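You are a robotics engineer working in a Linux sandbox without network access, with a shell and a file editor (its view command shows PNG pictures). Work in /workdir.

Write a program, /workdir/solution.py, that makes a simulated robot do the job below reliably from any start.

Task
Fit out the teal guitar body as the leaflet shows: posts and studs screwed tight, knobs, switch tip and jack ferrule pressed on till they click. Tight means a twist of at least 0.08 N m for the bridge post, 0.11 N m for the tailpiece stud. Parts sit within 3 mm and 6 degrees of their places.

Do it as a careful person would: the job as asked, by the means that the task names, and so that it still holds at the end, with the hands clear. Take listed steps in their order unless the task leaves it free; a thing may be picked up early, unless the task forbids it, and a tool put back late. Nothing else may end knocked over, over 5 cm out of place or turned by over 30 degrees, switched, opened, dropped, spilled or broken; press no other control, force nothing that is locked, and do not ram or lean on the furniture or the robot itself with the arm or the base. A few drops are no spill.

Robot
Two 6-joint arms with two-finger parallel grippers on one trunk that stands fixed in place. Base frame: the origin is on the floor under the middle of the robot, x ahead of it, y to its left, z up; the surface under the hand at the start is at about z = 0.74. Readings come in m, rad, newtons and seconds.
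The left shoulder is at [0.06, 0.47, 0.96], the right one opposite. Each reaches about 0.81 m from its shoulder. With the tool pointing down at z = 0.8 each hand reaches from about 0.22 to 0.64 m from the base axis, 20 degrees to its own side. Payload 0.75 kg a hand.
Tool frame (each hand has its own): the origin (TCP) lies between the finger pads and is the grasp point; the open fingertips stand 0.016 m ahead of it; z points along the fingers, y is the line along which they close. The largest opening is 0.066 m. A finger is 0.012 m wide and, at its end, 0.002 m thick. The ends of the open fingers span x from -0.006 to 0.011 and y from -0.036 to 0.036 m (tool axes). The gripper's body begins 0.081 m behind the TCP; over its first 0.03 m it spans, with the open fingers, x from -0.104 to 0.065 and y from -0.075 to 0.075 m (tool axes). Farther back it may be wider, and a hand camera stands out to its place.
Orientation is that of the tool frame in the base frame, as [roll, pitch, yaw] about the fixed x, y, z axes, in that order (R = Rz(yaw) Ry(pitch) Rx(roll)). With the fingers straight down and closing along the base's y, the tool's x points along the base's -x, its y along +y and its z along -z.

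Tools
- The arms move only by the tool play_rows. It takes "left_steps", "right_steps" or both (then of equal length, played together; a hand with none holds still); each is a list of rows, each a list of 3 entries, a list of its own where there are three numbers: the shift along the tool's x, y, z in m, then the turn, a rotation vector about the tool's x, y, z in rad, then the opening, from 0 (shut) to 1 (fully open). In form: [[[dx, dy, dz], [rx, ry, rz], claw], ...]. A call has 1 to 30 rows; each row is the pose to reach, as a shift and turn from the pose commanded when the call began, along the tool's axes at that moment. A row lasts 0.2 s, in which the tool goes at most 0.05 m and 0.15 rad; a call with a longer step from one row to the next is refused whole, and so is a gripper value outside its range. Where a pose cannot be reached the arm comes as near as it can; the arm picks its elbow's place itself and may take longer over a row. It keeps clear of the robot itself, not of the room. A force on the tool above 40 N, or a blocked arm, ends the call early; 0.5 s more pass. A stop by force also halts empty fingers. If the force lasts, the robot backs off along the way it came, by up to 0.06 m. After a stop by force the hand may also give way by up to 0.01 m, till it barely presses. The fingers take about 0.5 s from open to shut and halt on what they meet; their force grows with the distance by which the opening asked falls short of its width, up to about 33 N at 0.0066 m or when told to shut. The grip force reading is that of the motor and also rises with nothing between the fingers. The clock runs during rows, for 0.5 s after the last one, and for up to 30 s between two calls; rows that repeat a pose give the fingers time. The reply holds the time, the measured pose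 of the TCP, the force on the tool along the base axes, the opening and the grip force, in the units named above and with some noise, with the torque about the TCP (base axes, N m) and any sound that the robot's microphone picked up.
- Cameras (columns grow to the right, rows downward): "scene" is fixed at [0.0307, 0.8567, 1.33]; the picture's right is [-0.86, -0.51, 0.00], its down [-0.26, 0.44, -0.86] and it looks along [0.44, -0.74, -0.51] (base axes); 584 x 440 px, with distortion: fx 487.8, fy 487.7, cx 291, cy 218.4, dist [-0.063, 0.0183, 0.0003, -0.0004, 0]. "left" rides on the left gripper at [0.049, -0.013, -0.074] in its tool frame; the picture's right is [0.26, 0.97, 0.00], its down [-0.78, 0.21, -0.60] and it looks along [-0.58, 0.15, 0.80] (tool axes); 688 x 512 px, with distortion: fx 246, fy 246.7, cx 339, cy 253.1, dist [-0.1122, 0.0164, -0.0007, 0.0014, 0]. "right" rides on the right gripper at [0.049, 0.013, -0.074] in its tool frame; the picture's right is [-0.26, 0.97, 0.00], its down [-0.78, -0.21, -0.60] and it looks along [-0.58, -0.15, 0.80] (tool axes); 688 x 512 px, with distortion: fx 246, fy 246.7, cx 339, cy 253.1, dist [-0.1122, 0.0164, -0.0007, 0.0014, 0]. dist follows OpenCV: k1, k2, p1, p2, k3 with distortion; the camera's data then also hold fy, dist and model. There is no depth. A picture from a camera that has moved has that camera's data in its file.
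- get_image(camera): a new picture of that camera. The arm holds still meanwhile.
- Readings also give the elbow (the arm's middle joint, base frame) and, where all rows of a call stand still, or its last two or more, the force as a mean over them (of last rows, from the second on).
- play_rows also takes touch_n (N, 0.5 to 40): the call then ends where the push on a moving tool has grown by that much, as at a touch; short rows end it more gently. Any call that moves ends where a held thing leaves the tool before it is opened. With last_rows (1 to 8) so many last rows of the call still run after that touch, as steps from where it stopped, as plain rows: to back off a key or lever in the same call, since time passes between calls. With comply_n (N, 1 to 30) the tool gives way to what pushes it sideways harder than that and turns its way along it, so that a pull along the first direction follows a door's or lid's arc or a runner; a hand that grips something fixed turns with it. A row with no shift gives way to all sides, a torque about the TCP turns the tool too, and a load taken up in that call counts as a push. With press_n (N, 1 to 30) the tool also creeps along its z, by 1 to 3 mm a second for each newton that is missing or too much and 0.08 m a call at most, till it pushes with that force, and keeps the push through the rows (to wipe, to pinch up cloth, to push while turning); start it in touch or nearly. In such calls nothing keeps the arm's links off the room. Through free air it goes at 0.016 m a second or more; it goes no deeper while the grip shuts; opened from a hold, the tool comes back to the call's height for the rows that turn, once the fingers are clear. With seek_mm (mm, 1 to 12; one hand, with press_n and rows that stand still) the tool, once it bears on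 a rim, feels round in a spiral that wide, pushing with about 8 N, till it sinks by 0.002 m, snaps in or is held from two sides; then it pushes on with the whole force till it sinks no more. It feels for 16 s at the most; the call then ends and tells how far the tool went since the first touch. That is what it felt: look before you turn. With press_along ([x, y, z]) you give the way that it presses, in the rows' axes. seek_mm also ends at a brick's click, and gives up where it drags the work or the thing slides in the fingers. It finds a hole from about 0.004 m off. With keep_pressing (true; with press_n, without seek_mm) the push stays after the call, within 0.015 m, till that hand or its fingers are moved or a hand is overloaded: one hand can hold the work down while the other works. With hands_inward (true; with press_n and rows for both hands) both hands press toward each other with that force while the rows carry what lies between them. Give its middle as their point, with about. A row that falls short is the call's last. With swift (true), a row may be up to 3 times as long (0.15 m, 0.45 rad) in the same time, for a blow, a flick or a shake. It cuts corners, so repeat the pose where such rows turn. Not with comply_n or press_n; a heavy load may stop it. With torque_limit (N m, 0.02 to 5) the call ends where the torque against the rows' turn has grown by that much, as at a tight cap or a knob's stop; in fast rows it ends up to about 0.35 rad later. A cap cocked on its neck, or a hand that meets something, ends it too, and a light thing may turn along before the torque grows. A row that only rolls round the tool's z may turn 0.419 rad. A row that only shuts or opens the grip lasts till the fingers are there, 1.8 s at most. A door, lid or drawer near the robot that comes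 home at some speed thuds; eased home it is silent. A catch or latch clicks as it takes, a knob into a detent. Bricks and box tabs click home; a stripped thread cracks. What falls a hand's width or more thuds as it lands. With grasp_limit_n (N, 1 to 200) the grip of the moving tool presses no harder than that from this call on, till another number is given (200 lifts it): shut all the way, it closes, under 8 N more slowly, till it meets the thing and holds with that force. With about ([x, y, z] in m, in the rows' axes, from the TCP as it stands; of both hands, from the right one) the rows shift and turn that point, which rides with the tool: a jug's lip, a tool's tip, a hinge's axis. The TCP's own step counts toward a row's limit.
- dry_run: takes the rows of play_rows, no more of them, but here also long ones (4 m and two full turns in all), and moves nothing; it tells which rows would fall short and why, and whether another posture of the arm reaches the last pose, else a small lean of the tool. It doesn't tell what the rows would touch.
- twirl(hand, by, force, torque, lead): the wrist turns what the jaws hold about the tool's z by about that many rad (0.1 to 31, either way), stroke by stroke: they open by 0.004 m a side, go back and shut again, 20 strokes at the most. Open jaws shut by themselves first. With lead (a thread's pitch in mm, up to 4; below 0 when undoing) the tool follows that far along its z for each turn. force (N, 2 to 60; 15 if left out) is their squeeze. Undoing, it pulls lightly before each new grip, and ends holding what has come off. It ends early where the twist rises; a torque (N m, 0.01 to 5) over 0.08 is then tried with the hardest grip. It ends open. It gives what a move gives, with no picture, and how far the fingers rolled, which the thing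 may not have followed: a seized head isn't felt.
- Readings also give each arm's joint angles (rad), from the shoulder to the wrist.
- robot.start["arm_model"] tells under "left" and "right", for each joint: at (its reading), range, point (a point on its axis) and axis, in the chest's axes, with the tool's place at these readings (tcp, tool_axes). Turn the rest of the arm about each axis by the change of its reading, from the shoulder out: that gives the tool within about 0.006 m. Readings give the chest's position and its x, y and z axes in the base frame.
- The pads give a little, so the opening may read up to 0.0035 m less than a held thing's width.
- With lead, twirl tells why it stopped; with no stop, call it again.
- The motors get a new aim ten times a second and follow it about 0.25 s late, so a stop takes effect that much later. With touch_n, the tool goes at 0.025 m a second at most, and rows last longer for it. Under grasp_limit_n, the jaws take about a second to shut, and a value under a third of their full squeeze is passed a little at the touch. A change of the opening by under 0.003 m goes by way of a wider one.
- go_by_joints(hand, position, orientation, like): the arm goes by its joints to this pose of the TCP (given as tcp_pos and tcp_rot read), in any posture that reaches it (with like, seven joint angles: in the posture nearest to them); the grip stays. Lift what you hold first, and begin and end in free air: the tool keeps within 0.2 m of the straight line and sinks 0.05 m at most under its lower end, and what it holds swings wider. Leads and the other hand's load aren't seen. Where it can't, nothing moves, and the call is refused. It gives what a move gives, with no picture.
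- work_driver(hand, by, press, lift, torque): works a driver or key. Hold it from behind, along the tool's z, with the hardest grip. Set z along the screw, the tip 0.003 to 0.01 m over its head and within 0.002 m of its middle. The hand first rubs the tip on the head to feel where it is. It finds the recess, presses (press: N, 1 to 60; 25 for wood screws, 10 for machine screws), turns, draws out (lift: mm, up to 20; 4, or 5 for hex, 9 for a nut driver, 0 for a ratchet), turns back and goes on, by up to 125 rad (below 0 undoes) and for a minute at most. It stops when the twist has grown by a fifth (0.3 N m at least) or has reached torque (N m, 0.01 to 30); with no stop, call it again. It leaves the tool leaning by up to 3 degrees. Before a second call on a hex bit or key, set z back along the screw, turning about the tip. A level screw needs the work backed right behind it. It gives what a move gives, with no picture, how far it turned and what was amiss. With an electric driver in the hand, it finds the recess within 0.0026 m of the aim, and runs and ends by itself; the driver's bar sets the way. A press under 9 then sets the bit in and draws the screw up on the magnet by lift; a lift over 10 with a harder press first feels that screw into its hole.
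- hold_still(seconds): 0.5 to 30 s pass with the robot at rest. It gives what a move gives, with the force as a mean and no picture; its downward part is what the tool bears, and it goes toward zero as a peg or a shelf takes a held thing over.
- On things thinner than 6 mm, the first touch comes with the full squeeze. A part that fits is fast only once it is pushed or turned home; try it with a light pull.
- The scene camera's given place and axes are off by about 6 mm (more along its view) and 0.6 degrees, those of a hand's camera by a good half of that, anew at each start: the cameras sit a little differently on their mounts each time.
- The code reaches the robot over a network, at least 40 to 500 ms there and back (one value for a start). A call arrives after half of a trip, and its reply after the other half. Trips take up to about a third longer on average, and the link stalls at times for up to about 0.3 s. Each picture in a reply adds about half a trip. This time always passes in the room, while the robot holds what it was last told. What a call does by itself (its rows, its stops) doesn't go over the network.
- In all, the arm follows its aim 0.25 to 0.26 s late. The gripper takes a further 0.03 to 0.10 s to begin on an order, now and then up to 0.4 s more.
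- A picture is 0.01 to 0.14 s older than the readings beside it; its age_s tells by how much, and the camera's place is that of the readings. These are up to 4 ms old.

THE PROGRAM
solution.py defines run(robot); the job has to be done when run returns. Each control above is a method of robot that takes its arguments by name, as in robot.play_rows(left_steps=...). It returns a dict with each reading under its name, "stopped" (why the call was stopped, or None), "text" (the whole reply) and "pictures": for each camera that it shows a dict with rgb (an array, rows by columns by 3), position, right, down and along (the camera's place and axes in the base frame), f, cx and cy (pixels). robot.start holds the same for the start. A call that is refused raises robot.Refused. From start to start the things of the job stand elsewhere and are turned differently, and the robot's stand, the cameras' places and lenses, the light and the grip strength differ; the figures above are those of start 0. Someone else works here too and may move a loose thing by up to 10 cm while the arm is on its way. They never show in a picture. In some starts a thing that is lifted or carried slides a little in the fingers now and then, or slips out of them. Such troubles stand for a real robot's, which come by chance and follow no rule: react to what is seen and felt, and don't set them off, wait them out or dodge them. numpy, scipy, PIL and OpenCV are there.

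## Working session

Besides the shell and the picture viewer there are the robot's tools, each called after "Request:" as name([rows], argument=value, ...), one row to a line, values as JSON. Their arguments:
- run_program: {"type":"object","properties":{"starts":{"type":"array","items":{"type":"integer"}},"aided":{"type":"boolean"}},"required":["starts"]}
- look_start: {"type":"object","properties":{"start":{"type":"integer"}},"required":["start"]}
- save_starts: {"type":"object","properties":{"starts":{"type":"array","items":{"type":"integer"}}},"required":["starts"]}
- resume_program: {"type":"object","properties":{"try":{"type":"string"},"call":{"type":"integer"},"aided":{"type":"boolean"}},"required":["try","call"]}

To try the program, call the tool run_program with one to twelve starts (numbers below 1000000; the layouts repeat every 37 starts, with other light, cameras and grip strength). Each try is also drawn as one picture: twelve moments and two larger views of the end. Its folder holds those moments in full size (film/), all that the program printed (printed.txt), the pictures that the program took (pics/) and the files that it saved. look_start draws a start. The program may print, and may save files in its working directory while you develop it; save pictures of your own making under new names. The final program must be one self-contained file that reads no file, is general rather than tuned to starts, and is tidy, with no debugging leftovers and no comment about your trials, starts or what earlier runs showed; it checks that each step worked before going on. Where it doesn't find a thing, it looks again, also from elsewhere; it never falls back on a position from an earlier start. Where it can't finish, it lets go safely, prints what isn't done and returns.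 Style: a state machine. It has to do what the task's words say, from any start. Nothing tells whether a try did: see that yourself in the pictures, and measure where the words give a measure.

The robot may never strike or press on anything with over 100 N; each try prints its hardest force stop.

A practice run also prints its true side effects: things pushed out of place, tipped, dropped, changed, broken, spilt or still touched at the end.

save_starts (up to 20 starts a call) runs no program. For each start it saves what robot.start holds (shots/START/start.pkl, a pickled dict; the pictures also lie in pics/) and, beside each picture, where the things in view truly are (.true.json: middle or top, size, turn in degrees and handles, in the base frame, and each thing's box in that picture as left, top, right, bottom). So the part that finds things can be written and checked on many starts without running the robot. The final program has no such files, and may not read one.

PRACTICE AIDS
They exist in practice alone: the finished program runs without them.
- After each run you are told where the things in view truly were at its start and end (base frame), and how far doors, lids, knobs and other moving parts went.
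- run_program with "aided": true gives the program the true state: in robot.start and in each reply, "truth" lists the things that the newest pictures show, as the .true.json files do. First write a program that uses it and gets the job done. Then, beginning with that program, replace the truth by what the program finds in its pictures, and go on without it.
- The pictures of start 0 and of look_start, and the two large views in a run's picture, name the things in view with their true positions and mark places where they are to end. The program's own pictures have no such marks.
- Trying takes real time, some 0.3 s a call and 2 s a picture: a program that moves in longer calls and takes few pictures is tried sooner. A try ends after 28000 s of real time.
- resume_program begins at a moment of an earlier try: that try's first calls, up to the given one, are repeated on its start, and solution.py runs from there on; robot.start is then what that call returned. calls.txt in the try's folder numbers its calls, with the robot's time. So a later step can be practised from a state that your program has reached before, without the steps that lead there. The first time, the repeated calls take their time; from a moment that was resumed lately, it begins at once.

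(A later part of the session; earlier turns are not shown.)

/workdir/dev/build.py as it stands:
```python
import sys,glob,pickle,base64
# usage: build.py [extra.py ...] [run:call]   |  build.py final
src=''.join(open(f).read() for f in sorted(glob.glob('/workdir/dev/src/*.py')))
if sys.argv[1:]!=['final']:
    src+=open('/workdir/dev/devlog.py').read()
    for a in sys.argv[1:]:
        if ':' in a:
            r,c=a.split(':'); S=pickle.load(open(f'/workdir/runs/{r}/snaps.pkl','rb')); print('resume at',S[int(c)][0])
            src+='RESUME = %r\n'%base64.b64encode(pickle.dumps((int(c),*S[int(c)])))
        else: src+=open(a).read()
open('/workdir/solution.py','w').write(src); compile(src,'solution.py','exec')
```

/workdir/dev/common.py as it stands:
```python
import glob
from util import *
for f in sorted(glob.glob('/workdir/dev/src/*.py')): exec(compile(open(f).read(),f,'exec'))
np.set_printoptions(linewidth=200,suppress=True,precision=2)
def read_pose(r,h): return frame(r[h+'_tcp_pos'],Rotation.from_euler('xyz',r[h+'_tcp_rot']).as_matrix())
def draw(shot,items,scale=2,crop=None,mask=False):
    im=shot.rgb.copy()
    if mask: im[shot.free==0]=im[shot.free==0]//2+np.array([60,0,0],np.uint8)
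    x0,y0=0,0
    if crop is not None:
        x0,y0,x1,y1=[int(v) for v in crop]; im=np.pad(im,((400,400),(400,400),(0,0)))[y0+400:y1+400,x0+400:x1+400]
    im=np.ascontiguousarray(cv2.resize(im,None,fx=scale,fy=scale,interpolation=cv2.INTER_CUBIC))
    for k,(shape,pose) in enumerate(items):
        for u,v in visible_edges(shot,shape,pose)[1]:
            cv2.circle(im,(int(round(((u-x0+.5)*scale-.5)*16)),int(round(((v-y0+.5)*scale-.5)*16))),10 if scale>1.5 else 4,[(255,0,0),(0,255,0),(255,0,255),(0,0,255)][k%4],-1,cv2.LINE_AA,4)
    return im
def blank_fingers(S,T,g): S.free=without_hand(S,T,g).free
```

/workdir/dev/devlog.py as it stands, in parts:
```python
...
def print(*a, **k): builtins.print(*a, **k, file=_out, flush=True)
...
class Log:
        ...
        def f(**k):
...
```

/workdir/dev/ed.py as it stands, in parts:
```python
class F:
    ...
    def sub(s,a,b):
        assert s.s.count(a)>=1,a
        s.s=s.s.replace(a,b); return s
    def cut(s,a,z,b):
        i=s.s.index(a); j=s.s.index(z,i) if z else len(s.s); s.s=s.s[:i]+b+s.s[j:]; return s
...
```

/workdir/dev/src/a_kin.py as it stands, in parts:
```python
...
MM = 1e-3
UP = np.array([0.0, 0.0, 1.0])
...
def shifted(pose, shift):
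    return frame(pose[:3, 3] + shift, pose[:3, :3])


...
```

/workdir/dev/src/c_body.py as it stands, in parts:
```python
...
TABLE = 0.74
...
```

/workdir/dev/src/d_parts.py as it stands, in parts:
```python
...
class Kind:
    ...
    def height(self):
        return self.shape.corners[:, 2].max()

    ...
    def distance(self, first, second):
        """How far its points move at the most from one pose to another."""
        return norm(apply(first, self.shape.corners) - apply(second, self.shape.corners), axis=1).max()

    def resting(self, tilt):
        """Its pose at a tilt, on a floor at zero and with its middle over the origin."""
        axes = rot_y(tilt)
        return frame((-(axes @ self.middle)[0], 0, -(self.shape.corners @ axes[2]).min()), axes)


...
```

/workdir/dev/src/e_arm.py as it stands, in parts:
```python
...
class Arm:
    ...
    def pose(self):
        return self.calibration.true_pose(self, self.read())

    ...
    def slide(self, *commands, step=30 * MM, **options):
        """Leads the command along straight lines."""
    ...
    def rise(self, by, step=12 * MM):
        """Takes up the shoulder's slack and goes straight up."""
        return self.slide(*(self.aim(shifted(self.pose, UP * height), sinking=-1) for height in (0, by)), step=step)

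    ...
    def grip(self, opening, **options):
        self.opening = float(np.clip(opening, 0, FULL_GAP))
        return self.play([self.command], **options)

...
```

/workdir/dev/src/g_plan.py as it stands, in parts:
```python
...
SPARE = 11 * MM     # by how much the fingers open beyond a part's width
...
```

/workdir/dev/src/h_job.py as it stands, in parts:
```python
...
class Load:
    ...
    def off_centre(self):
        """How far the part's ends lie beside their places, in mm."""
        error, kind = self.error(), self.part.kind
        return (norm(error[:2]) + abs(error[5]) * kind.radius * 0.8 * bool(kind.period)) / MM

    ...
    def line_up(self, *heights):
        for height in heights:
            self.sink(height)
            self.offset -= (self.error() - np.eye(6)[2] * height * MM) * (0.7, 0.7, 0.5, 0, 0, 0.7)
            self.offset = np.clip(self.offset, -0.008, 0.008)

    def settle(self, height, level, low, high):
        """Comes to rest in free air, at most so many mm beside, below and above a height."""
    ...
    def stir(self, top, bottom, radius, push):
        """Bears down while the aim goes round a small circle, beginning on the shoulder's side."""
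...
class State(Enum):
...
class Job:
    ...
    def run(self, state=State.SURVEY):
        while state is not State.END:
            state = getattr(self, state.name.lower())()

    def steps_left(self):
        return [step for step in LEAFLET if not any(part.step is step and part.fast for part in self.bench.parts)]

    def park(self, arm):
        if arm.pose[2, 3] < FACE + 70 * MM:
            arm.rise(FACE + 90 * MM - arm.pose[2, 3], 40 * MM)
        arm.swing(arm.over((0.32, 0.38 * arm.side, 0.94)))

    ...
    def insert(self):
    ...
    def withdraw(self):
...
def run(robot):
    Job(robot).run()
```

```bash
cd /workdir/dev && sed -n 261,560p src/h_job.py; cat devlog.py; cat s.py r.sh ed.py
```

```text
    def sweep(self, y=0.36, yaw=None):
        """Shots of the arm's side of the table, and the patch that they cover."""
        side = self.arm.side
        shots = [self.view((x, y * side, 0.94), yaw, lean) for x, lean in ((0.32, 0), (0.44, 0), (0.56, 0), (0.65, 0.35))]
        return shots, Patch((0.22, min(0, 0.66 * side)), (0.82, max(0.05, 0.72 * side)))

    def survey(self):
        bench, overview = self.bench, []
        self.park(bench.arms[1])
        for arm in bench.arms:
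            self.use(arm)
            body_shots = self.calibrate(arm)
            if not body_shots:
                print("The guitar body was not found.")
                return State.WITHDRAW
            shots, patch = self.sweep()
            overview += body_shots + shots[2:]
            shots = [shot.without([apply(bench.body, BODY.rim * MM)], 1) for shot in shots + body_shots]
            for kind in bench.SIDES[arm.name]:
                bench.search(shots, patch, kind, [kind.shelf])
                if kind is GUARD and not bench.missing(GUARD):
                    bench.fixtures += TRAY.solids(bench.parts[-1].pose)
        bench.add_leaflet(overview)
        return State.NEXT_STEP

    def next_step(self):
        """Takes the steps in their order. Both screws of a pair are put in before either is turned."""
        steps = self.steps_left()
        if not steps:
            return State.WITHDRAW
        seated = {part.step: part for part in self.bench.parts}
        self.step = min((step for step in steps if step.kind is steps[0].kind), key=lambda step: step in seated)
        self.part, self.last_seen = seated.get(self.step), None
        self.grasps = self.fastenings = self.searches = 0
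        return State.REACH_SCREW if self.part else State.PLAN

    def miss_part(self):
        """Forgets a part that is no longer where it was."""
        self.bench.parts.remove(self.part)
        self.last_seen, self.searches = self.part.pose, 0
        return State.SEARCH

    def search(self):
        """Looks for the step's part, first where it was seen last and then everywhere."""
        bench, kind = self.bench, self.step.kind
        self.searches += 1 + (self.searches == 0 and self.last_seen is None)
        if self.searches > 7:
            print(f"No {kind.name} was found.")
            return State.WITHDRAW
        self.arm.opening = FULL_GAP
        self.arm.rise(max(0, FACE + 90 * MM - self.arm.pose[2, 3]), 30 * MM)
        if self.searches == 1:
            shots, patch = self.views_around(self.last_seen[:2, 3])
        else:
            home = kind in bench.SIDES["right"]
            self.use(bench.arms[home != (self.searches in (4, 7))])
            if self.searches in (3, 4):
                shots, patch = self.views_around(bench.body[:2, 3] - (0.08, 0.04 - 0.1 * self.arm.side))
            else:
                shots, patch = self.sweep(*{5: (0.27, 0.5), 6: (0.48, -0.5)}.get(self.searches, ()))
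        missing = bench.missing(kind)
        bench.search(shots, patch, kind, list(dict.fromkeys([kind.shelf, TABLE, FACE])))
        return State.PLAN if bench.missing(kind) < missing else State.SEARCH

    def views_around(self, spot):
        x, y = spot
        shots = [self.view_of((np.clip(x + dx, 0.28, 0.65), y + dy, TABLE), 0.18)
                 for dx, dy in ((0.03, -0.05), (0.08, 0.02), (-0.02, 0.04))]
        return shots, Patch(spot - 0.17, spot + 0.17)

    def plan(self):
        loose = [part for part in self.bench.parts if part.kind is self.step.kind and not part.step]
        if not loose:
            return State.SEARCH
        self.part = min(loose, key=lambda part: apart(part.pose, self.bench.body @ self.step.seat()))
        self.route = Route(self.bench, self.part, self.step)
        arm, self.grasp, cost = self.route.first_grasp()
        self.grasps += 1
        if self.grasps > self.MOST_GRASPS or cost == np.inf:
            print(f"The {self.step.kind.name} could not be brought to its place.")
            return State.WITHDRAW
        self.turn = self.route.best_turn(arm, self.part.pose, self.grasp.tool, self.grasp.width + SPARE)[1]
        self.use(arm)
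        return State.APPROACH

    def approach(self):
        """Brings the open hand over the part and looks whether it is still there."""
        arm, bench, part = self.arm, self.bench, self.part
        self.load = Load(bench, arm, part, inverse(self.turn @ self.grasp.tool))
        arm.opening = min(FULL_GAP, self.grasp.width + 24 * MM)
        self.hover_over_part()
        seen_twice = self.last_seen is not None and apart(self.last_seen, part.pose) < 8 * MM
        if bench.confirm(bench.look(arm), part) or seen_twice:
            return State.TAKE
        return self.miss_part()

    def hover_over_part(self):
        load, part = self.load, self.part
        load.target = inverse(self.bench.body) @ part.pose
        clearance = part.top - apply(load.goal(0), PAD_END)[2]
        load.hover(clearance / MM + 16, self.bench.relief(), hand_points(self.arm.opening), 22 * MM)

    def take(self):
        arm, load, part, width = self.arm, self.load, self.part, self.grasp.width
        arm.opening = min(FULL_GAP, width + SPARE)
        load.target = inverse(self.bench.body) @ part.pose
        if norm(load.sway(load.goal(0))) > 0.012:
            self.hover_over_part()
        load.settle(0, 1.0, 1.3, 1.1)
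        planned, load.hold = load.hold, inverse(arm.pose) @ part.pose
        arm.grip(0, grasp_limit_n=200)
        load.gap, self.insertions = arm.gap, 0
        if abs(arm.gap + MM - width) > (3 if self.grasp.seats else 8) * MM or arm.gap < 3 * MM:
            if self.last_seen is not None and arm.gap < 3 * MM:
                self.bench.decoys.append(copy(part))
            arm.grip(width + SPARE)
            arm.rise(40 * MM)
            return self.miss_part()
        load.hold[1, 3] -= apply(load.hold @ inverse(planned), PAD_END)[1]
        return State.CARRY

    def carry(self):
        """Brings the part over its seat or a place to set it down, and looks at it there."""
        arm, load, route, step = self.arm, self.load, self.route, self.step
        for _ in range(3):
            number, turn = route.destination(arm, load.hold, self.grasp.seats and self.insertions < self.MOST_INSERTIONS)
            load.target = (inverse(self.bench.body) @ route.places[number] if number else step.seat(0)) @ turn
            points = apply(load.hold, np.r_[step.kind.shape.corners, step.kind.filling[:80]])
            clear = route.relief.depths(points, load.goal(0)[None])[0, 0] / MM + 7
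            load.hover(max(clear, 9 if number else step.entry + 9), route.relief, np.r_[points, hand_points(arm.gap)], 16 * MM)
            if load.lost():
                return self.miss_part()
            load.inspect()
            if norm(load.sway(load.goal(0))) < 0.015 and load.off_centre() < 6:
                break
        return State.SET_DOWN if number else State.INSERT

    def set_down(self):
        load = self.load
        load.line_up(5, 2)
        for height in (-0.7, -1.7, -3):
            load.sink(height)
            if load.height() < 0.7:
                break
        if load.lost():
            return self.miss_part()
        load.let_go()
        self.part.pose = tidied(self.step.kind, shifted(self.part.pose, -UP * (self.part.pose - self.bench.body @ load.target)[2, 3]))
        self.last_seen = None
        return State.PLAN

    def insert(self):
        load, step = self.load, self.step
        self.insertions, self.arm.clicked = self.insertions + 1, False
        load.line_up(step.entry + 5, step.entry + 2)
        if step.fixing is Fixing.LAID:
            for _ in range(8):
                load.sink(-0.5, 0.5)
                if load.off_centre() < 0.6:
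                    break
                load.offset -= 0.6 * load.error() * (1, 1, 0, 0, 0, 1)
            entered = load.off_centre() < 0.6
        else:
            bottom = step.thread.start if step.thread else step.home
            slack = {Fixing.SCREWED: 1.3, Fixing.GUIDED: 2.5, Fixing.PRESSED: 4.5}[step.fixing]
            entered = load.feel_in(step.entry, step.entry - 2.2) and load.work_down(bottom, slack)
        if not entered and not load.lost():
            self.arm.rise((step.entry + 12 - load.height()) * MM, 6 * MM)
            return State.CARRY
        return State.PRESS if step.fixing is Fixing.PRESSED and not load.lost() else self.leave_in_seat()

    def leave_in_seat(self):
        step = self.step
        self.load.let_go()
        self.part.pose = self.bench.body @ step.seat(step.thread and step.thread.start)
        self.part.fast = self.arm.clicked or step.fixing in (Fixing.LAID, Fixing.GUIDED)
        return State.VERIFY

    def press(self):
        """Presses the part on as it is held, no harder than the fingers can bear."""
        for push in (6, 9, 12):
            if not self.arm.clicked:
                self.load.sink(self.load.height() - 0.5, push)
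        return self.leave_in_seat()

    def push_home(self):
        """Presses on the part's top with the shut fingertips till it clicks."""
        arm, load, step = self.arm, self.load, self.step
        load.hold = shifted(load.hold, PAD_END - apply(load.hold, step.kind.height * UP))
        arm.grip(0)
        load.hover(step.home + 14, self.bench.relief(), hand_points(0), 10 * MM)
        load.line_up(step.home + 8, step.home + 5)
        for push in (2, 7, 12, 18, 24):
            if not arm.clicked:
                load.sink(min(load.height(), step.home) - 0.5, push)
        arm.rise(30 * MM)
        self.part.fast = arm.clicked
        return State.VERIFY

    def reach_screw(self):
        self.load = screw = Screw(self.bench, self.part)
        self.use(screw.arm)
        screw.arm.opening = screw.opening
        screw.hover(screw.level + 24, self.bench.relief(), hand_points(screw.opening), 16 * MM)
        self.bench.look(screw.arm)
        return State.RUN_DOWN

    def run_down(self):
        """One long stroke with a light grip: brisk while the screw is surely far from home."""
        screw = self.load
        if screw.angle_left > 4.5 and not (screw.misses or self.fastenings):
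            resisted = screw.stroke(screw.angle_left - 3.2, Screw.BRISK, 13, 0.07)
        else:
            resisted = screw.stroke(2.85, Screw.STEADY, 16, 0.07)
        if not screw.gripped() or screw.misses > 4:
            return self.leave_screw()
        return State.TIGHTEN if resisted or screw.angle_left < -15 else State.RUN_DOWN

    def tighten(self):
        """One slow stroke with a hard grip. A screw is tight when it has twice resisted with more than its due."""
        screw, tight = self.load, self.step.thread.torque
        if screw.stroke(0.6, Screw.SLOW, 300 * tight, tight + max(0.02, 0.05 - 0.01 * screw.misses)):
            screw.proofs += 1
            return self.leave_screw() if screw.proofs == 2 else State.TIGHTEN
        screw.misses += 1
        return State.RUN_DOWN if screw.gripped() else self.leave_screw()

    def leave_screw(self):
        self.arm.grip(self.arm.gap + 4 * MM, grasp_limit_n=200)
        self.arm.rise(30 * MM)
        self.part.fast = self.load.proofs == 2
        if self.part.fast:
            self.part.pose = self.bench.body @ self.step.seat()
        return State.VERIFY

    def verify(self):
        """Looks whether the part sits in its place, if need be from three sides."""
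        arm, bench, part, step, kind = self.arm, self.bench, self.part, self.step, self.step.kind
        highest = 2.7 + (step.thread.start - step.home if step.thread else 0 if part.fast else 3)
        arm.grip(kind.grips[0].width * MM + 26 * MM)
        bench.calibration.loosen_body(1 * MM)
        shots = [bench.look(arm)]
        for turn in (-1.2, 1.2, None):
            fit = bench.examine(shots, part)
            standing = step.standing(inverse(bench.body) @ fit.pose)
            if fit.support > (0.72 if turn else 0.55) * kind.support and standing < highest:
                if step.thread and abs(fit.pose - part.pose)[2, 3] > 3 * MM:
                    part.pose, part.fast = bench.body @ step.seat(step.home + max(standing, 0)), False
                return self.fasten()
            if turn:
                shots.append(self.view_of(part.middle, 0.06, turn))
        part.step, part.fast = None, False
        if fit.support < 0.8 * kind.support:
            return self.miss_part()
        part.pose = tidied(kind, fit.pose)
        return State.PLAN

    def fasten(self):
        """Goes on from a part that sits in its place."""
        part, step = self.part, self.step
        newly, part.step, self.fastenings = part.step is None, step, self.fastenings + 1
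        if part.fast or newly and step.thread:
            return State.NEXT_STEP
        if self.fastenings > self.MOST_FASTENINGS:
            print(f"The {step.kind.name} is in its place but could not be made fast.")
            return State.WITHDRAW
        return State.REACH_SCREW if step.thread else State.PUSH_HOME

    def withdraw(self):
        if self.arm.opening < MM:
            self.arm.grip(self.arm.gap + SPARE)
        self.park(self.arm)
        for step in self.steps_left():
            print(f"Not done: the {step.kind.name}.")
        return State.END


def run(robot):
    Job(robot).run()


# ---- development hooks
import pickle, time, traceback, builtins, io, base64, zlib
np.set_printoptions(linewidth=200, suppress=True, precision=1)
_out = open('out.txt', 'w')
def print(*a, **k): builtins.print(*a, **k, file=_out, flush=True)
U = np.array([1e3] * 3 + [57.3] * 3)
KINDS = {k.name: k for ks in Bench.SIDES.values() for k in ks}
RESUME = None
class Log:
    def __init__(s, robot): s.r = robot; s.L = []; s.Refused = robot.Refused; s.start = robot.start; s.last = robot.start; s.tag = ''; s.npic = 0; s.n0 = 0; s.snaps = {}
    @property
    def n(s): return s.n0 + len(s.L)
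    def __getattr__(s, n):
        def f(**k):
            t = time.time(); r = getattr(s.r, n)(**k)
            rr = dict(r, pictures={a: {c: d for c, d in b.items() if c != 'rgb'} for a, b in r.get('pictures', {}).items()})
            s.L.append(dict(name=n, n=s.n + 1, args=k, reply=rr, wall=time.time() - t, tag=s.tag, before={a: b for a, b in s.last.items() if a not in ('pictures', 'text', 'arm_model', 'truth')}, notes=[]))
            if 'left_tcp_pos' in r: s.last = r
            else: s.npic += 1
            extra = [l for l in r['text'].split('\n') if not l.startswith(('left_', 'right_', 'chest', 'time', 'left joints allow', 'right joints allow', 'stops so far')) and l.strip() and n != 'get_image' and 'truth' not in l]
            if extra: print('   !#%d %s:' % (s.n, n), ' / '.join(extra)[:500].replace('; the commanded pose is now the measured one', ';M'))
            return r
        return f
    def note(s, **k):
        if s.L: s.L[-1]['notes'].append(k)
    def save(s): pickle.dump(s.L, open('log.pkl', 'wb')); pickle.dump(s.snaps, open('snaps.pkl', 'wb'))
class Pk(pickle.Pickler):
    def persistent_id(s, o):
        if isinstance(o, Kind): return ('k', o.name)
        if isinstance(o, Step): return ('s', ALL.index(o))
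        if isinstance(o, Log): return ('r', 0)
        if isinstance(o, Route): return ('n', 0)
        if isinstance(o, type) and globals().get(o.__name__) is o and o.__module__ == Job.__module__: return ('c', o.__name__)
class Up(pickle.Unpickler):
    def persistent_load(s, p): return {'k': lambda v: KINDS[v], 's': lambda v: ALL[v], 'r': lambda v: LOG, 'n': lambda v: None, 'c': lambda v: globals()[v]}[p[0]](p[1])
ALL = list(LEAFLET)
def snap(job):
    job.bench.readings.pop('pictures', None); job.bench.readings.pop('truth', None); b = io.BytesIO(); Pk(b).dump(job); return zlib.compress(b.getvalue())
def wrap(cls, name, after):
    f = getattr(cls, name)
    def g(self, *a, **k):
        r = f(self, *a, **k); after(self, r, *a, **k); return r
    setattr(cls, name, g)
def wrap_state(st):
    f = getattr(Job, st.name.lower())
    def g(self):
        global JOB
        JOB = self
        LOG.snaps.setdefault(LOG.n, (st.name, snap(self))); LOG.tag = st.name
        if st.name != 'NEXT_STEP': print(' %s #%d t%.0f' % (st.name, LOG.n, LOG.last['time']))
        r = f(self)
        if st.name == 'NEXT_STEP' and r.name in ('PLAN', 'REACH_SCREW'): print('STEP', ALL.index(self.step), self.step.kind.name, '#%d t%.0f' % (LOG.n, LOG.last['time'])); LOG.save()
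        if st.name == 'SURVEY': print('  body', self.bench.calibration.state[:4] * U[:4])
        return r
    setattr(Job, st.name.lower(), g)
def lean(T): return np.degrees(np.arccos(np.clip(-T[2, 2], -1, 1)))
def hooks():
    global search_shape
    for st in State:
        if st.name != 'END': wrap_state(st)
    wrap(Bench, 'look', lambda s, r, arm, **k: LOG.note(camera=r.camera, T=arm.pose, gap=arm.gap, body=s.body, parts=[(p.kind.name, p.pose, bool(p.step)) for p in s.parts]))
    _learn = Calibration.learn
    def learn(s, arm, read, seen, info):
        d = (s.body() @ inverse(seen) - s.true_pose(arm, read))[:3, 3] / MM; _learn(s, arm, read, seen, info); print('   cal#%d' % LOG.n, d)
    Calibration.learn = learn
    _ss = search_shape
    def search_shape(shots, shape, pose, *a, **k):
        f = _ss(shots, shape, pose, *a, **k); nm = [n for n, kk in KINDS.items() if kk.shape.table is shape.table]
        print('   fit#%d %.2f' % (LOG.n, f.support), twist_between(pose, f.pose) * U); LOG.note(kind=nm[0] if nm else None, pose=f.pose, guess=pose, support=f.support); return f
    _si = Bench.sightings
    def sightings(s, shots, patch, kind, floor, tilt):
        r = sorted(_si(s, shots, patch, kind, floor, tilt), key=lambda v: -v[0])
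        if r and r[0][0] > .5: print('   see', kind.name, floor, tilt, ' '.join('%.2f(%d,%d)' % (m, *(p.middle[:2] / MM)) for m, p in r[:3]))
        return r
    Bench.sightings = sightings
    wrap(Route, 'first_grasp', lambda s, r: print('   plan', r[0].name, 'cost %.1f gcost %.1f lean %.0f seats %d' % (r[2], r[1].cost, lean(r[1].tool), r[1].seats), apply(r[1].tool, PAD_END) / MM, 'places', len(s.places)))
    wrap(Route, 'destination', lambda s, r, arm, hold, seats: print('   dest', r[0], s.places[r[0]][:3, 3] / MM, 'tilt %.0f lean %.0f cost %.1f + %.1f stretch %.3f' % (np.degrees(tilt_of(s.places[r[0]])), lean(s.places[r[0]] @ r[1] @ inverse(hold)), s.best_turn(arm, s.places[r[0]], inverse(hold), arm.gap + SPARE)[0], s.onward[r[0]], arm.linkage.stretch(s.places[r[0]] @ r[1] @ inverse(hold)))))
    def show(tag): return lambda s, r, *a, **k: print('    %s%s' % (tag, np.array(a, float)), (s.error() * U)[[0, 1, 2, 5]], 'F', s.arm.reading('contact_force').round().astype(int))
    wrap(Load, 'sink', show('sink')); wrap(Load, 'stir', show('stir'))
    wrap(Load, 'settle', lambda s, r, *a: print('    settled#%d' % LOG.n, r))
    _insp = Load.inspect
    def inspect(s):
        h = s.hold; r = _insp(s); print('   inspect', r, twist_between(h, s.hold) * U); return r
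    Load.inspect = inspect
    wrap(Arm, 'roll', lambda s, r, a, *aa, **k: print('    roll#%d %.2f' % (LOG.n, a), not r, (JOB.load.error() * U)[:3], 'tip', -s.miss(JOB.load.goal(JOB.load.level), FINGERTIP * UP)[:3] / MM, 'lvl %.1f gap %.1f lag %.1f T %.2f' % (JOB.load.level, s.gap / MM, rot_vector((inverse(s.read()) @ s.command)[:3, :3])[2] * 1e3, s.reading('wrist_torque')[2]), 'Fz %d' % s.reading('contact_force')[2], truth(JOB)))
    wrap(Arm, 'grip', lambda s, r, o, **k: o < MM and print('    gap %.1f' % (s.gap / MM), s.reading('grip_force')))
    wrap(Arm, 'travel', lambda s, r, goal, *a: print('    travel#%d' % LOG.n, s.miss(goal)[:3] / MM, 'gap %.1f' % (s.gap / MM)))
def run(robot):
    global LOG
    LOG = Log(robot); t = time.time(); hooks(); job = None
    try:
        if RESUME:
            LOG.n0, st, blob = pickle.loads(base64.b64decode(RESUME)); job = Up(io.BytesIO(zlib.decompress(blob))).load()
            job.bench.readings.update({k: v for k, v in robot.start.items() if k != 'pictures'}); resumed(job)
            if st not in ('NEXT_STEP', 'PLAN', 'SEARCH', 'WITHDRAW'): job.route = Route(job.bench, job.part, job.step)
            job.run(State[st])
        else: job = Job(LOG); job.run()
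    except Exception: print(traceback.format_exc()[-1500:]); builtins.print(traceback.format_exc()[-400:])
    finally:
        LOG.save(); m = 'calls %d pics %d sim %.0f wall %.0f cpu %.0f left %s' % (LOG.n, LOG.npic, LOG.last['time'], time.time() - t, time.process_time(), [ALL.index(s) for s in job.steps_left()] if job else '?'); print(m); builtins.print(m)
def resumed(job): pass
TN = {'amber knob': 'volume knob', 'black knob': 'tone knob', 'bridge': 'guitar bridge'}
def truth(job):
    c = (job.bench.body @ job.step.seat())[:2, 3]; n = job.step.kind.name
    T = [t for t in LOG.last.get('truth') or [] if t['name'] == TN.get(n, n) and norm(np.array(t['centre'][:2]) - c) < .025]
    return 'yaw %d tilt %d foot %d' % (T[0]['yaw'], T[0]['tilt'], T[0]['foot_top_z'][0] * 1e3 + .5) if T else ''
# s.py run... : one line per step
import sys,re,glob
for run in sys.argv[1:]:
  for d in sorted(glob.glob('/workdir/runs/'+run+'*')):
    print('==',d.split('/')[-1]); line='survey'; st=''; ang=0; nstir=0
    def flush():
        global ang,nstir,line
        if nstir>3: line+='(stir%d)'%nstir
        nstir=0
    for l in open(d+'/out.txt'):
        w=l.split()
        if not w: continue
        if w[0]=='STEP': flush(); print(line); line='%s %s'%(w[1],w[-2]); ang=0; st=''
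        elif l.startswith(' ') and not l.startswith('  ') and w[0].isupper():
            flush(); prev=st; st=w[0]
            c={'PLAN':'','APPROACH':'','TAKE':'','CARRY':'','SET_DOWN':' D','INSERT':' I','PRESS':'p','PUSH_HOME':' PUSH','REACH_SCREW':' R','RUN_DOWN':'','TIGHTEN':' T','VERIFY':' V','SEARCH':' SEARCH'+w[1],'SURVEY':'','WITHDRAW':' W'}.get(st,' '+st)
            if st=='TIGHTEN' and prev=='RUN_DOWN': line+=' %.1f'%ang
            line+=c
        elif w[0]=='plan': line+=' %s%s'%(w[1][0].upper(),w[7])+('(c%s)'%w[3] if float(w[3])>12 else '')
        elif w[0]=='dest': line+='>'
        elif w[0]=='inspect' and w[1]=='False': line+='?'
        elif w[0].startswith('stir'): nstir+=1
        elif w[0].startswith('settled') and w[1]=='False': line+='~'
        elif w[0].startswith('roll#') and float(w[1])<0:
            ang-=float(w[1])
            if st=='TIGHTEN': line+='%.2f'%-float(w[1])
        elif w[0].startswith('fit#') and (st=='VERIFY' or st=='APPROACH' and float(w[1])<.5): line+=('%s,' if st=='VERIFY' else '(f%s)')%w[1][2:]
        elif w[0].startswith('cal#') and st!='SURVEY':
            v=[abs(float(x)) for x in re.findall(r'-?[\d.]+',l.split('[')[1])]
            if max(v)>1.6: line+='(cal%.1f)'%max(v)
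        elif w[0]=='see' and st=='SURVEY' and 'tip' in l and ' 0 ' in l: line+=' tip '+' '.join(w[5:7])
        elif w[0]=='body': line+=' '+' '.join(w)
        elif w[0].startswith('!#'):
            if 'torque grew' in l: line+='!'
            elif 'snap' in l and 'stopped' not in l: line+='*'
            else: line+=' {'+l.strip()[1:110].replace('play_rows: ','').replace('stopped in row','row')+'}'
        elif not l.startswith(' ') and not l.startswith('Not done'): line+=' | '+l.strip()[:150]
    print(line)
#!/bin/bash
# r.sh run from to [grep -v pattern] : compact out.txt without sinks
grep -v "${4:-sink\|RUN_DOWN}" /workdir/runs/$1/out.txt | sed -E 's/  */ /g; s/\[ /[/g; s/ \]/]/g; s/(True|False) \[[^]]*\] tip/\1/; s/ tilt 0//; s/play_rows: stopped in //; s/the torque grew by the amount asked//; s/True//' | sed -n "$2,$3p" | cut -c1-150
class F:
    def __init__(s,n):
        import glob; s.p=glob.glob('/workdir/dev/src/%s*.py'%n)[0] if len(n)==1 else n; s.s=open(s.p).read()
    def sub(s,a,b):
        assert s.s.count(a)>=1,a
        s.s=s.s.replace(a,b); return s
    def cut(s,a,z,b):
        i=s.s.index(a); j=s.s.index(z,i) if z else len(s.s); s.s=s.s[:i]+b+s.s[j:]; return s
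    def __enter__(s): return s
    def __exit__(s,t,*a):
        if t is None: open(s.p,'w').write(s.s)
```

```bash
cd /workdir/dev && ls /workdir/runs | tail -12; grep -n "settled.*False" /workdir/runs/017*/out.txt | head -20; n=$(grep -n "settled#109" /workdir/runs/017_start4/out.txt | cut -d: -f1); sed -n "$((n-22)),$((n+3))p" /workdir/runs/017_start4/out.txt
```

```text
013_start5
013_start8
014_start1
014_start3
014_start5
014_start8
015_start3
015_start5
016_start5
017_start1
017_start3
017_start4
/workdir/runs/017_start3/out.txt:200:    settled#171 False
/workdir/runs/017_start3/out.txt:505:    settled#405 False
/workdir/runs/017_start3/out.txt:824:    settled#644 False
/workdir/runs/017_start4/out.txt:126:    settled#109 False
/workdir/runs/017_start4/out.txt:850:    settled#639 False
 SET_DOWN #86 t134
    sink[5.] [-0.7 -0.3  5.  -0.1] F [-2 -4  1]
    sink[2.] [-0.4 -0.4  3.2 -0.1] F [-1 -2  2]
    sink[-0.7] [-0.6 -0.5 -1.8 -0.1] F [-3 -6  2]
 PLAN #92 t141
   plan left cost 0.0 gcost 0.0 lean 0 seats 1 [ 0.   0.  12.5] places 11
 APPROACH #94 t144
    travel#95 [ 0.3  0.1 -1.5] gap 43.2
   cal#96 [-0.   0.2 -0.3]
   fit#96 0.90 [-1.4 -0.7 -0.6  0.   0.  -0. ]
 TAKE #96 t148
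    sink[9.] [ 2.  -1.4 11.7  0.1] F [ 0 -1  2]
    sink[4.] [ 0.3 -1.3  5.9  0. ] F [ 1 -2  3]
    sink[0.2] [-1.1  1.1 -0.9  0. ] F [1 0 2]
    sink[0.2] [-1.2  1.2 -1.3  0. ] F [-3  4  2]
    sink[0.2] [ 0.5 -1.1  0.7 -0.1] F [-1  0  2]
    sink[0.2] [ 0.5 -1.2  0.5 -0.1] F [ 0 -1  3]
    sink[0.2] [-1.1  1.4 -1.6 -0.1] F [-4  6  2]
    sink[0.2] [ 0.4 -0.6  1.8 -0.1] F [ 2 -2  3]
    sink[0.2] [ 0.3 -0.4  1.4 -0.1] F [ 0 -2  3]
    sink[0.2] [ 0.1 -0.2  1.2 -0.1] F [-1  0  2]
    sink[0.2] [-1.6  2.7 -4.1 -0.1] F [-6  8  1]
    settled#109 False
    gap 18.6 27.2
 CARRY #110 t165
   dest 8 [391.1 296.  740. ] tilt 0 lean 1 cost 0.0 + 4.0 stretch 0.378
```

```bash
cd /workdir/dev && cat > /tmp/e.py <<'EOF'
import sys; sys.path.insert(0,'/workdir/dev')
from ed import F
with F('d') as f:
    f.cut('    def distance(self, first, second):','    def resting(self, tilt):','')
with F('h') as f:
    f.cut('    def settle(self, height, level, low, high):','    def stir(self','''    def settle(self, height, level, low, high):
        """Comes to rest in free air, within so many mm beside, below and above a height, or nearly so."""
        for slack in np.arange(1, 2, 0.1):
            if self.height() < height - low * slack:
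                self.arm.rise(9 * MM, 6 * MM)
            self.line_up(*(height + above for above in (9, 4) if self.height() > height + above + 2))
            self.line_up(height + (high - low) / 2 + 0.3)
            if self.off_centre() < level * slack and -low * slack < self.height() - height < high * slack:
                return True
        return False

''')
    f.sub('''            if self.height() < self.level - 1.0:
                self.arm.rise(7 * MM, 6 * MM)
''','')
    f.sub('''            state = getattr(self, state.name.lower())()
''','''            try:
                state = getattr(self, state.name.lower())()
            except self.robot.Refused as refusal:
                print(f"The robot refused a move: {refusal}")
                state = State.END if state is State.WITHDRAW else State.WITHDRAW
        for step in self.steps_left():
            print(f"Not done: the {step.kind.name}.")
''')
    f.cut('    def withdraw(self):','def run(robot):','''    def withdraw(self):
        """Lowers what the hand may still hold till it rests, lets go and gets clear."""
        arm = self.arm
        if arm.opening < MM and arm.gap > 3 * MM:
            arm.slide(shifted(arm.command, UP * (TABLE - arm.pose[2, 3])), step=5 * MM, touch_n=5)
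            arm.grip(arm.gap + SPARE)
        self.park(arm)
        return State.END


''')
    f.sub('''        self.arm = self.step = self.part = self.route = self.grasp = self.turn = self.load = None
        self.last_seen = None
''','''        self.arm = self.bench.arms[1]
        self.step = self.part = self.route = self.grasp = self.turn = self.load = self.last_seen = None
''')
    f.sub('''        if self.arm not in (None, arm):
''','''        if self.arm is not arm:
''')
    f.sub('''        self.park(bench.arms[1])
''','')
EOF
python3 /tmp/e.py && python3 build.py
```

```text
(no output)
```

Request:
run_program(starts=[1,2,6,8], aided=true)

```text
start 1: the program ran to its end; ended at 1224 s after 684 calls; force stops 0; side effects: none; picture: runs/018_start1/film.png
truly, at the start (base frame, m): neck pickup middle [0.297, -0.235, 0.752], turned 84.0 degrees; pickup ring middle [0.463, -0.239, 0.744], turned 95.0 degrees; bridge pickup middle [0.346, -0.377, 0.752], turned -130.0 degrees; pickup ring middle [0.594, -0.491, 0.744], turned 118.0 degrees; guitar bridge middle [0.48, -0.307, 0.746], turned 89.0 degrees; tailpiece middle [0.461, -0.4, 0.746], turned -84.0 degrees; white pickguard middle [0.573, 0.375, 0.758], turned -90.0 degrees; switch washer middle [0.498, 0.43, 0.757], turned -90.0 degrees; bridge post middle [0.681, -0.251, 0.754], turned -51.0 degrees; tailpiece stud middle [0.684, -0.434, 0.755], turned 138.0 degrees; bridge post middle [0.643, -0.366, 0.754], turned -3.0 degrees; tailpiece stud middle [0.474, -0.353, 0.755], turned -178.0 degrees; volume knob middle [0.638, 0.322, 0.747], turned -92.0 degrees; volume knob middle [0.544, 0.521, 0.747], turned 54.0 degrees; tone knob middle [0.406, 0.32, 0.747], turned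 -138.0 degrees; tone knob middle [0.401, 0.46, 0.747], turned 130.0 degrees
truly, at the end (base frame, m): neck pickup middle [0.462, -0.059, 0.782], turned 91.0 degrees; pickup ring middle [0.462, 0.027, 0.788], turned -90.0 degrees; bridge pickup middle [0.461, 0.026, 0.782], turned 90.0 degrees; pickup ring middle [0.463, -0.059, 0.788], turned 91.0 degrees; guitar bridge middle [0.46, 0.08, 0.798], turned -89.0 degrees; tailpiece middle [0.459, 0.127, 0.79], turned 91.0 degrees; white pickguard middle [0.389, -0.027, 0.785], turned -89.0 degrees; switch washer middle [0.546, -0.108, 0.785], turned -177.0 degrees; bridge post middle [0.497, 0.079, 0.788], turned 9.0 degrees; tailpiece stud middle [0.419, 0.127, 0.788], turned 126.0 degrees; bridge post middle [0.423, 0.079, 0.788], turned 52.0 degrees; tailpiece stud middle [0.501, 0.127, 0.788], turned -100.0 degrees; volume knob middle [0.37, 0.085, 0.794], turned -120.0 degrees; volume knob middle [0.33, 0.115, 0.794], turned -5.0 degrees; tone knob middle [0.374, 0.158, 0.794], turned -152.0 degrees; tone knob middle [0.334, 0.176, 0.794], turned 85.0 degrees
calls 684 pics 93 sim 1224 wall 1511 cpu 70 left []

start 2: the program ran to its end; ended at 1209 s after 750 calls; force stops 0; side effects: none; picture: runs/018_start2/film.png
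truly, at the start (base frame, m): neck pickup middle [0.491, -0.147, 0.752], turned -87.0 degrees; pickup ring middle [0.676, -0.304, 0.744], turned 160.0 degrees; bridge pickup middle [0.318, -0.186, 0.752], turned 123.0 degrees; pickup ring middle [0.583, -0.377, 0.744], turned -161.0 degrees; guitar bridge middle [0.356, -0.299, 0.746], turned -157.0 degrees; tailpiece middle [0.453, -0.271, 0.746], turned 45.0 degrees; white pickguard middle [0.549, 0.48, 0.758], turned -81.0 degrees; switch washer middle [0.465, 0.522, 0.757], turned -81.0 degrees; bridge post middle [0.449, -0.378, 0.754], turned -89.0 degrees; tailpiece stud middle [0.409, -0.385, 0.755], turned 148.0 degrees; bridge post middle [0.629, -0.263, 0.754], turned -65.0 degrees; tailpiece stud middle [0.515, -0.238, 0.749], turned -179.0 degrees; volume knob middle [0.388, 0.44, 0.747], turned 10.0 degrees; volume knob middle [0.292, 0.376, 0.747], turned -10.0 degrees; tone knob middle [0.4, 0.535, 0.747], turned 106.0 degrees; switch tip middle [0.631, 0.432, 0.749], turned -73.0 degrees
truly, at the end (base frame, m): neck pickup middle [0.332, 0.053, 0.776], turned 76.0 degrees; pickup ring middle [0.676, -0.304, 0.744], turned 160.0 degrees; bridge pickup middle [0.461, 0.127, 0.782], turned -90.0 degrees; pickup ring middle [0.583, -0.377, 0.744], turned -161.0 degrees; guitar bridge middle [0.461, 0.18, 0.798], turned -89.0 degrees; tailpiece middle [0.46, 0.227, 0.79], turned -90.0 degrees; white pickguard middle [0.549, 0.48, 0.758], turned -81.0 degrees; switch washer middle [0.465, 0.522, 0.757], turned -81.0 degrees; bridge post middle [0.424, 0.179, 0.788], turned -28.0 degrees; tailpiece stud middle [0.502, 0.227, 0.788], turned -146.0 degrees; tailpiece stud middle [0.42, 0.227, 0.788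], turned 1.0 degrees; volume knob middle [0.388, 0.44, 0.747], turned 10.0 degrees; volume knob middle [0.292, 0.376, 0.747], turned -10.0 degrees; tone knob middle [0.4, 0.535, 0.747], turned 106.0 degrees; tone knob middle [0.637, 0.629, 0.747], turned 3.0 degrees; switch tip middle [0.631, 0.432, 0.749], turned -73.0 degrees
calls 750 pics 125 sim 1209 wall 1440 cpu 100 left [7, 8, 9, 10, 11, 12, 13, 14, 15, 16, 17]

start 6: the program ran to its end; ended at 83 s after 35 calls; force stops 0; side effects: none; picture: runs/018_start6/film.png
truly, at the start (base frame, m): neck pickup middle [0.325, -0.259, 0.752], turned -62.0 degrees; pickup ring middle [0.516, -0.469, 0.744], turned 9.0 degrees; bridge pickup middle [0.339, -0.374, 0.752], turned -106.0 degrees; pickup ring middle [0.456, -0.275, 0.744], turned -115.0 degrees; guitar bridge middle [0.426, -0.436, 0.746], turned 12.0 degrees; tailpiece middle [0.719, -0.456, 0.746], turned -63.0 degrees; white pickguard middle [0.569, 0.353, 0.758], turned -90.0 degrees; switch washer middle [0.493, 0.409, 0.757], turned -90.0 degrees; bridge post middle [0.336, -0.45, 0.754], turned 177.0 degrees; bridge post middle [0.652, -0.249, 0.75], turned -84.0 degrees; tailpiece stud middle [0.453, -0.351, 0.755], turned -60.0 degrees; volume knob middle [0.406, 0.305, 0.747], turned 120.0 degrees; volume knob middle [0.514, 0.482, 0.747], turned 2.0 degrees; tone knob middle [0.416, 0.502, 0.747], turned -53.0 degrees; tone knob middle [0.676, 0.427, 0.747], turned -3.0 degrees; switch tip middle [0.387, 0.406, 0.749], turned -71.0 degrees
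truly, at the end (base frame, m): neck pickup middle [0.325, -0.259, 0.752], turned -62.0 degrees; pickup ring middle [0.516, -0.469, 0.744], turned 9.0 degrees; bridge pickup middle [0.339, -0.374, 0.752], turned -106.0 degrees; pickup ring middle [0.456, -0.275, 0.744], turned -115.0 degrees; guitar bridge middle [0.426, -0.436, 0.746], turned 12.0 degrees; tailpiece middle [0.719, -0.456, 0.746], turned -63.0 degrees; white pickguard middle [0.569, 0.353, 0.758], turned -90.0 degrees; switch washer middle [0.493, 0.409, 0.757], turned -90.0 degrees; bridge post middle [0.336, -0.45, 0.754], turned 177.0 degrees; tailpiece stud middle [0.604, -0.474, 0.755], turned -58.0 degrees; bridge post middle [0.652, -0.249, 0.75], turned -84.0 degrees; tailpiece stud middle [0.453, -0.351, 0.755], turned -60.0 degrees; volume knob middle [0.406, 0.305, 0.747], turned 120.0 degrees; volume knob middle [0.514, 0.482, 0.747], turned 2.0 degrees; tone knob middle [0.416, 0.502, 0.747], turned -53.0 degrees; tone knob middle [0.676, 0.427, 0.747], turned -3.0 degrees
calls 35 pics 16 sim 82 wall 127 cpu 39 left [0, 1, 2, 3, 4, 5, 6, 7, 8, 9, 10, 11, 12, 13, 14, 15, 16, 17]

start 8: the program ran to its end; ended at 623 s after 385 calls; force stops 0; side effects: none; picture: runs/018_start8/film.png
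truly, at the start (base frame, m): neck pickup middle [0.32, -0.287, 0.752], turned 83.0 degrees; pickup ring middle [0.478, -0.294, 0.744], turned -79.0 degrees; bridge pickup middle [0.346, -0.373, 0.752], turned 40.0 degrees; pickup ring middle [0.364, -0.53, 0.744], turned -120.0 degrees; guitar bridge middle [0.344, -0.443, 0.746], turned -83.0 degrees; tailpiece middle [0.625, -0.539, 0.746], turned -37.0 degrees; white pickguard middle [0.573, 0.325, 0.758], turned -90.0 degrees; switch washer middle [0.498, 0.38, 0.757], turned -90.0 degrees; bridge post middle [0.449, -0.445, 0.754], turned 1.0 degrees; tailpiece stud middle [0.518, -0.508, 0.755], turned 180.0 degrees; bridge post middle [0.513, -0.404, 0.754], turned 34.0 degrees; tailpiece stud middle [0.339, -0.522, 0.757], turned 105.0 degrees; volume knob middle [0.398, 0.297, 0.747], turned 52.0 degrees; volume knob middle [0.418, 0.359, 0.747], turned -102.0 degrees; tone knob middle [0.544, 0.457, 0.747], turned -20.0 degrees; tone knob middle [0.316, 0.393, 0.747], turned 114.0 degrees
truly, at the end (base frame, m): neck pickup middle [0.32, -0.287, 0.752], turned 83.0 degrees; pickup ring middle [0.478, -0.294, 0.744], turned -79.0 degrees; bridge pickup middle [0.346, -0.373, 0.752], turned 40.0 degrees; pickup ring middle [0.364, -0.53, 0.744], turned -120.0 degrees; guitar bridge middle [0.344, -0.443, 0.746], turned -83.0 degrees; white pickguard middle [0.573, 0.325, 0.758], turned -90.0 degrees; switch washer middle [0.498, 0.38, 0.757], turned -90.0 degrees; tailpiece stud middle [0.339, -0.522, 0.757], turned 105.0 degrees; volume knob middle [0.398, 0.297, 0.747], turned 52.0 degrees; volume knob middle [0.418, 0.359, 0.747], turned -102.0 degrees; tone knob middle [0.544, 0.457, 0.747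], turned -20.0 degrees; tone knob middle [0.316, 0.393, 0.747], turned 114.0 degrees; switch tip middle [0.458, 0.33, 0.749], turned 44.0 degrees; jack ferrule middle [0.727, 0.247, 0.75], turned 8.0 degrees; trim board middle [0.538, 0.325, 0.751], turned -90.0 degrees; stud block middle [0.573, -0.365, 0.749], turned -90.0 degrees
calls 385 pics 59 sim 623 wall 797 cpu 74 left [3, 4, 5, 6, 7, 8, 9, 10, 11, 12, 13, 14, 15, 16, 17]
```

```bash
cd /workdir/dev && python3 s.py 018
```

```text
== 018_start1
survey tip 0.74(623,361) 0.63(770,156) body [462.2 82.7 785. -89.5]
0 #34 R36>> I V77,81,
1 #53 R24> I(stir4)> I V80,82,
0 #78 R! 30.7 T!0.08 T!0.04 V75,77,
1 #139 R! 25.2 T!0.25 T!0.24 V75,78,
2 #179 R0> D L0> I V72,72,
3 #214 R0> D L0> I V61,67,
4 #253 R32> I V83,85,
3 #272 R! 38.5 T!0.11 T!0.03 V77,80,
4 #329 R! 38.6 T!0.09 T!0.04 V82,85,
5 #366 R0> D L4> I V65,66,
6 #402 R20> I V69,68,
7 #423 R4> I V81,82,
8 #441 R20> I V89,89,
9 #459 R4> I V81,81,
10 #477 L4> I V77,77,
11 #496 L0>> I*p V85,88,
12 #516 L0> D R12~> I V90,90,
13 #561 L4>> D R12> I*p V67,85,59,68,
14 #605 L0> Ip* V76,76,
15 #624 L0> Ip* V78,79,
16 #644 L8> I*p V92,92,
17 #663 L0> I*p V93,93, W | calls 684 pics 93 sim 1224 wall 1511 cpu 70 left []
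== 018_start2
survey tip 1.05(619,419) 0.65(702,91) body [460.9 185.7 785. -88.5]
0 #34 R12>> D L0>> I V82,83,
1 #76 R0> D L0> I V78,78,
0 #112 R! 26.1 T0.58! 26.7 T!0.06 T!0.06 V86,87,
1 #162 R! 25.7 T0.59! 26.4 T0.59! 27.2 T0.59! 27.9 T!0.14 T!0.15 V85,86,
2 #226 R0> D L0> I> I V82,83,
3 #280 R0> D L0>> I V77,75,
4 #318 SEARCH#318(cal2.2)(cal1.7) R48>> D L0> I V69,71,
3 #373 R! 39.0 T!0.23 T!0.26 V81,85,
4 #420 R! 39.0 T!0.19 T!0.23 V85,89,
5 #468 R0> D L0> I V76,77,
6 #503 R0> D L0>> I V76,78,
7 #551 R0> D L4> {#583 row 14 (left hand): the held thing left the tool;M} SEARCH#584 SEARCH#594 SEARCH#604(cal4.3) SEARCH#614(cal4.7) L4(f24) SEARCH#627 SEARCH#637 SEARCH#647 SEARCH#657 L4(f20) SEARCH#679 SEARCH#689 SEARCH#699 SEARCH#709 SEARCH#720 SEARCH#730 SEARCH#739 SEARCH#749 | No silver pickup was found. W | calls 750 pics 125 sim 1209 wall 1440 cpu 100 left [7, 8, 9, 10, 11, 12, 13, 14, 15, 16, 17]
== 018_start6
survey tip 0.68(392,407) 0.62(714,104) body [464.7 74. 785. -90.3]
0 #34 L88(cinf) | The bridge post could not be brought to its place. W | calls 35 pics 16 sim 82 wall 127 cpu 39 left [0, 1, 2, 3, 4, 5, 6, 7, 8, 9, 10, 11, 12, 13, 14, 15, 16, 17]
== 018_start8
survey tip 0.90(471,342) 0.55(292,378) body [466.1 22.4 785. -90.9]
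0 #34 R24>> I V76,76,
1 #55 R12> I V77,79,
0 #73 R! 27.5 T!0.34 T!0.33 V75,79,
1 #193 R! 25.9 T!0.20 T!0.21 V81,83,
2 #244 R0> D L0> I V82,82,
3 #289 R0> D L8> I V75,75,
4 #324 SEARCH#324 SEARCH#334 SEARCH#344 SEARCH#355 SEARCH#365 SEARCH#374 SEARCH#384 | No tailpiece stud was found. W | calls 385 pics 59 sim 623 wall 797 cpu 74 left [3, 4, 5, 6, 7, 8, 9, 10, 11, 12, 13, 14, 15, 16, 17]
```

```bash
cd /workdir/dev && n=$(grep -n "STEP 7" /workdir/runs/018_start2/out.txt | cut -d: -f1); sed -n "$n,\$p" /workdir/runs/018_start2/out.txt | grep -v sink | cut -c1-160 | sed -n 10,75p; cat v.py; ls /workdir/runs/018_start2
```

```text
 CARRY #563 t999
   dest 7 [295.7  24.  740. ] tilt 0 lean 0 cost 0.1 + 4.2 stretch 0.549
    travel#564 [-0.5 -2.1 -1.6] gap 37.4
   fit#565 0.79 [-0.   0.4 -0.5  0.5 -0.   0.1]
   inspect True [-0.1  0.7  0.7 -0.1  0.2  0.4]
 SET_DOWN #565 t1005
 PLAN #571 t1011
   plan left cost 0.2 gcost 0.0 lean 4 seats 1 [ 0.   0.2 17.8] places 31
 APPROACH #573 t1015
    travel#574 [-1.5  1.5 -3.9] gap 64.4
   fit#575 0.63 [ 1.4 -2.5 -1.7 -0.2 -0.3  0.8]
 TAKE #575 t1019
    travel#576 [ 1.1 -3.  -0.8] gap 49.4
    settled#581 True
    gap 37.4 33.2
 CARRY #582 t1028
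   dest 0 [461.4  49.7 770. ] tilt 0 lean 4 cost 0.2 + 0.0 stretch 0.576
   !#583 play_rows: stopped in row 14 (left hand): the held thing left the tool;M
    travel#584 [25.8  5.8 -8. ] gap 0.0
 SEARCH #584 t1032
   cal#588 [ 0.3 -0.4  0.4]
   cal#591 [-0.8 -0.4  0.1]
   cal#594 [ 0.3  0.5 -0.2]
 SEARCH #594 t1040
 SEARCH #604 t1049
   cal#608 [-0.3 -0.3 -0.1]
   cal#611 [-0.4  0.3  0.2]
   fit#614 0.93 [-4.9  3.4 -0.   0.  -0.   0.4]
   cal#614 [ 4.3 -2.6  0.2]
 SEARCH #614 t1060
   fit#619 0.91 [ 4.7 -3.4 -0.2 -0.1 -0.  -0.4]
   cal#619 [-4.7  2.7  0.3]
   cal#622 [-0.  -0.1  0.7]
   cal#625 [-0.3  0.2  0.1]
   see silver pickup 0.785 0 0.77(456,112) 0.35(347,162) 0.34(317,226)
 PLAN #625 t1072
   plan left cost 0.3 gcost 0.0 lean 4 seats 1 [ 0.   0.2 17.8] places 31
 APPROACH #625 t1072
    travel#626 [-1.2 -0.7 -2.8] gap 62.0
   cal#627 [-0.   0.4  0.1]
   fit#627 0.24 [-2.8  5.9  2.7  0.3  0.1  0. ]
 SEARCH #627 t1077
   cal#631 [-0.1  0.2  0.3]
   cal#634 [-0.9 -0.1  0.1]
   cal#637 [ 0.2  0.4 -0.2]
 SEARCH #637 t1086
 SEARCH #647 t1095
   cal#651 [ 0.3 -0.8 -0. ]
   cal#654 [-0.4 -0.  -0.1]
   cal#657 [ 0.9 -0.7  0.3]
 SEARCH #657 t1107
   cal#662 [ 0.4 -0.3  0.2]
   cal#665 [ 0.1 -0.3  0.4]
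   cal#668 [-0.3  0.   0.2]
   see silver pickup 0.785 0 0.67(452,111) 0.36(349,160) 0.33(319,222)
 PLAN #668 t1118
   plan left cost 0.3 gcost 0.0 lean 4 seats 1 [ 0.   0.2 17.8] places 31
 APPROACH #668 t1118
    travel#669 [-0.8  2.  -2.8] gap 62.0
   cal#670 [-0.   0.  -0.1]
   fit#670 0.20 [ 0.6 -4.  -0.8 -0.   0.3 -0.2]
 TAKE #670 t1123
    settled#676 True
    gap 0.0 25.6
 SEARCH #679 t1134
   cal#683 [-0.   0.2  0.4]
# usage: v.py run call[,call..] [scale] [cols] [crop half-size around fit]  -> /tmp/a.png with overlays of notes
import sys
from common import *
KINDS = {k.name: k for ks in Bench.SIDES.values() for k in ks}
def shots_of(run):
    L,P=load(run); G=[l for l in L if l['name']=='get_image']; out={}
    for l,p in zip(G,P):
        cam=[n for n in l['notes'] if 'camera' in n]
        out[l['n']]=(l,p,cam[0] if cam else None)
    return L,out
def shot_at(out,n):
    l,p,c=out[n]; S=Shot(p)
    if c: S.camera=c['camera']; S=without_hand(S,c['T'],c['gap'])
    return S
if __name__=='__main__':
    run=sys.argv[1]; L,out=shots_of(run); sc=float(sys.argv[3]) if len(sys.argv)>3 else 1; cols=int(sys.argv[4]) if len(sys.argv)>4 else 2; half=int(sys.argv[5]) if len(sys.argv)>5 else 0
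    plain=len(sys.argv)>6
    ims=[];lab=[]
    for n in sys.argv[2].split(','):
        n=min(out,key=lambda k:abs(k-int(n))); S=shot_at(out,n); l,p,c=out[n]
        items=[(KINDS[x['kind']].shape,x['pose']) for x in l['notes'] if x.get('kind')]
        crop=None
        if half:
            u,v=S.project(apply(items[-1][1],items[-1][0].corners.mean(0))) if items else S.project(apply(c['T'],PAD_END)); crop=(u-half,v-half,u+half,v+half)
        ims.append(draw(S,[] if plain else items,sc,crop)); lab.append('%d %s'%(n,l['tag']))
    sheet(ims,cols=cols,labels=lab)
calls.txt
film
film.png
log.pkl
out.txt
pics
printed.txt
snaps.pkl
solution.py
```

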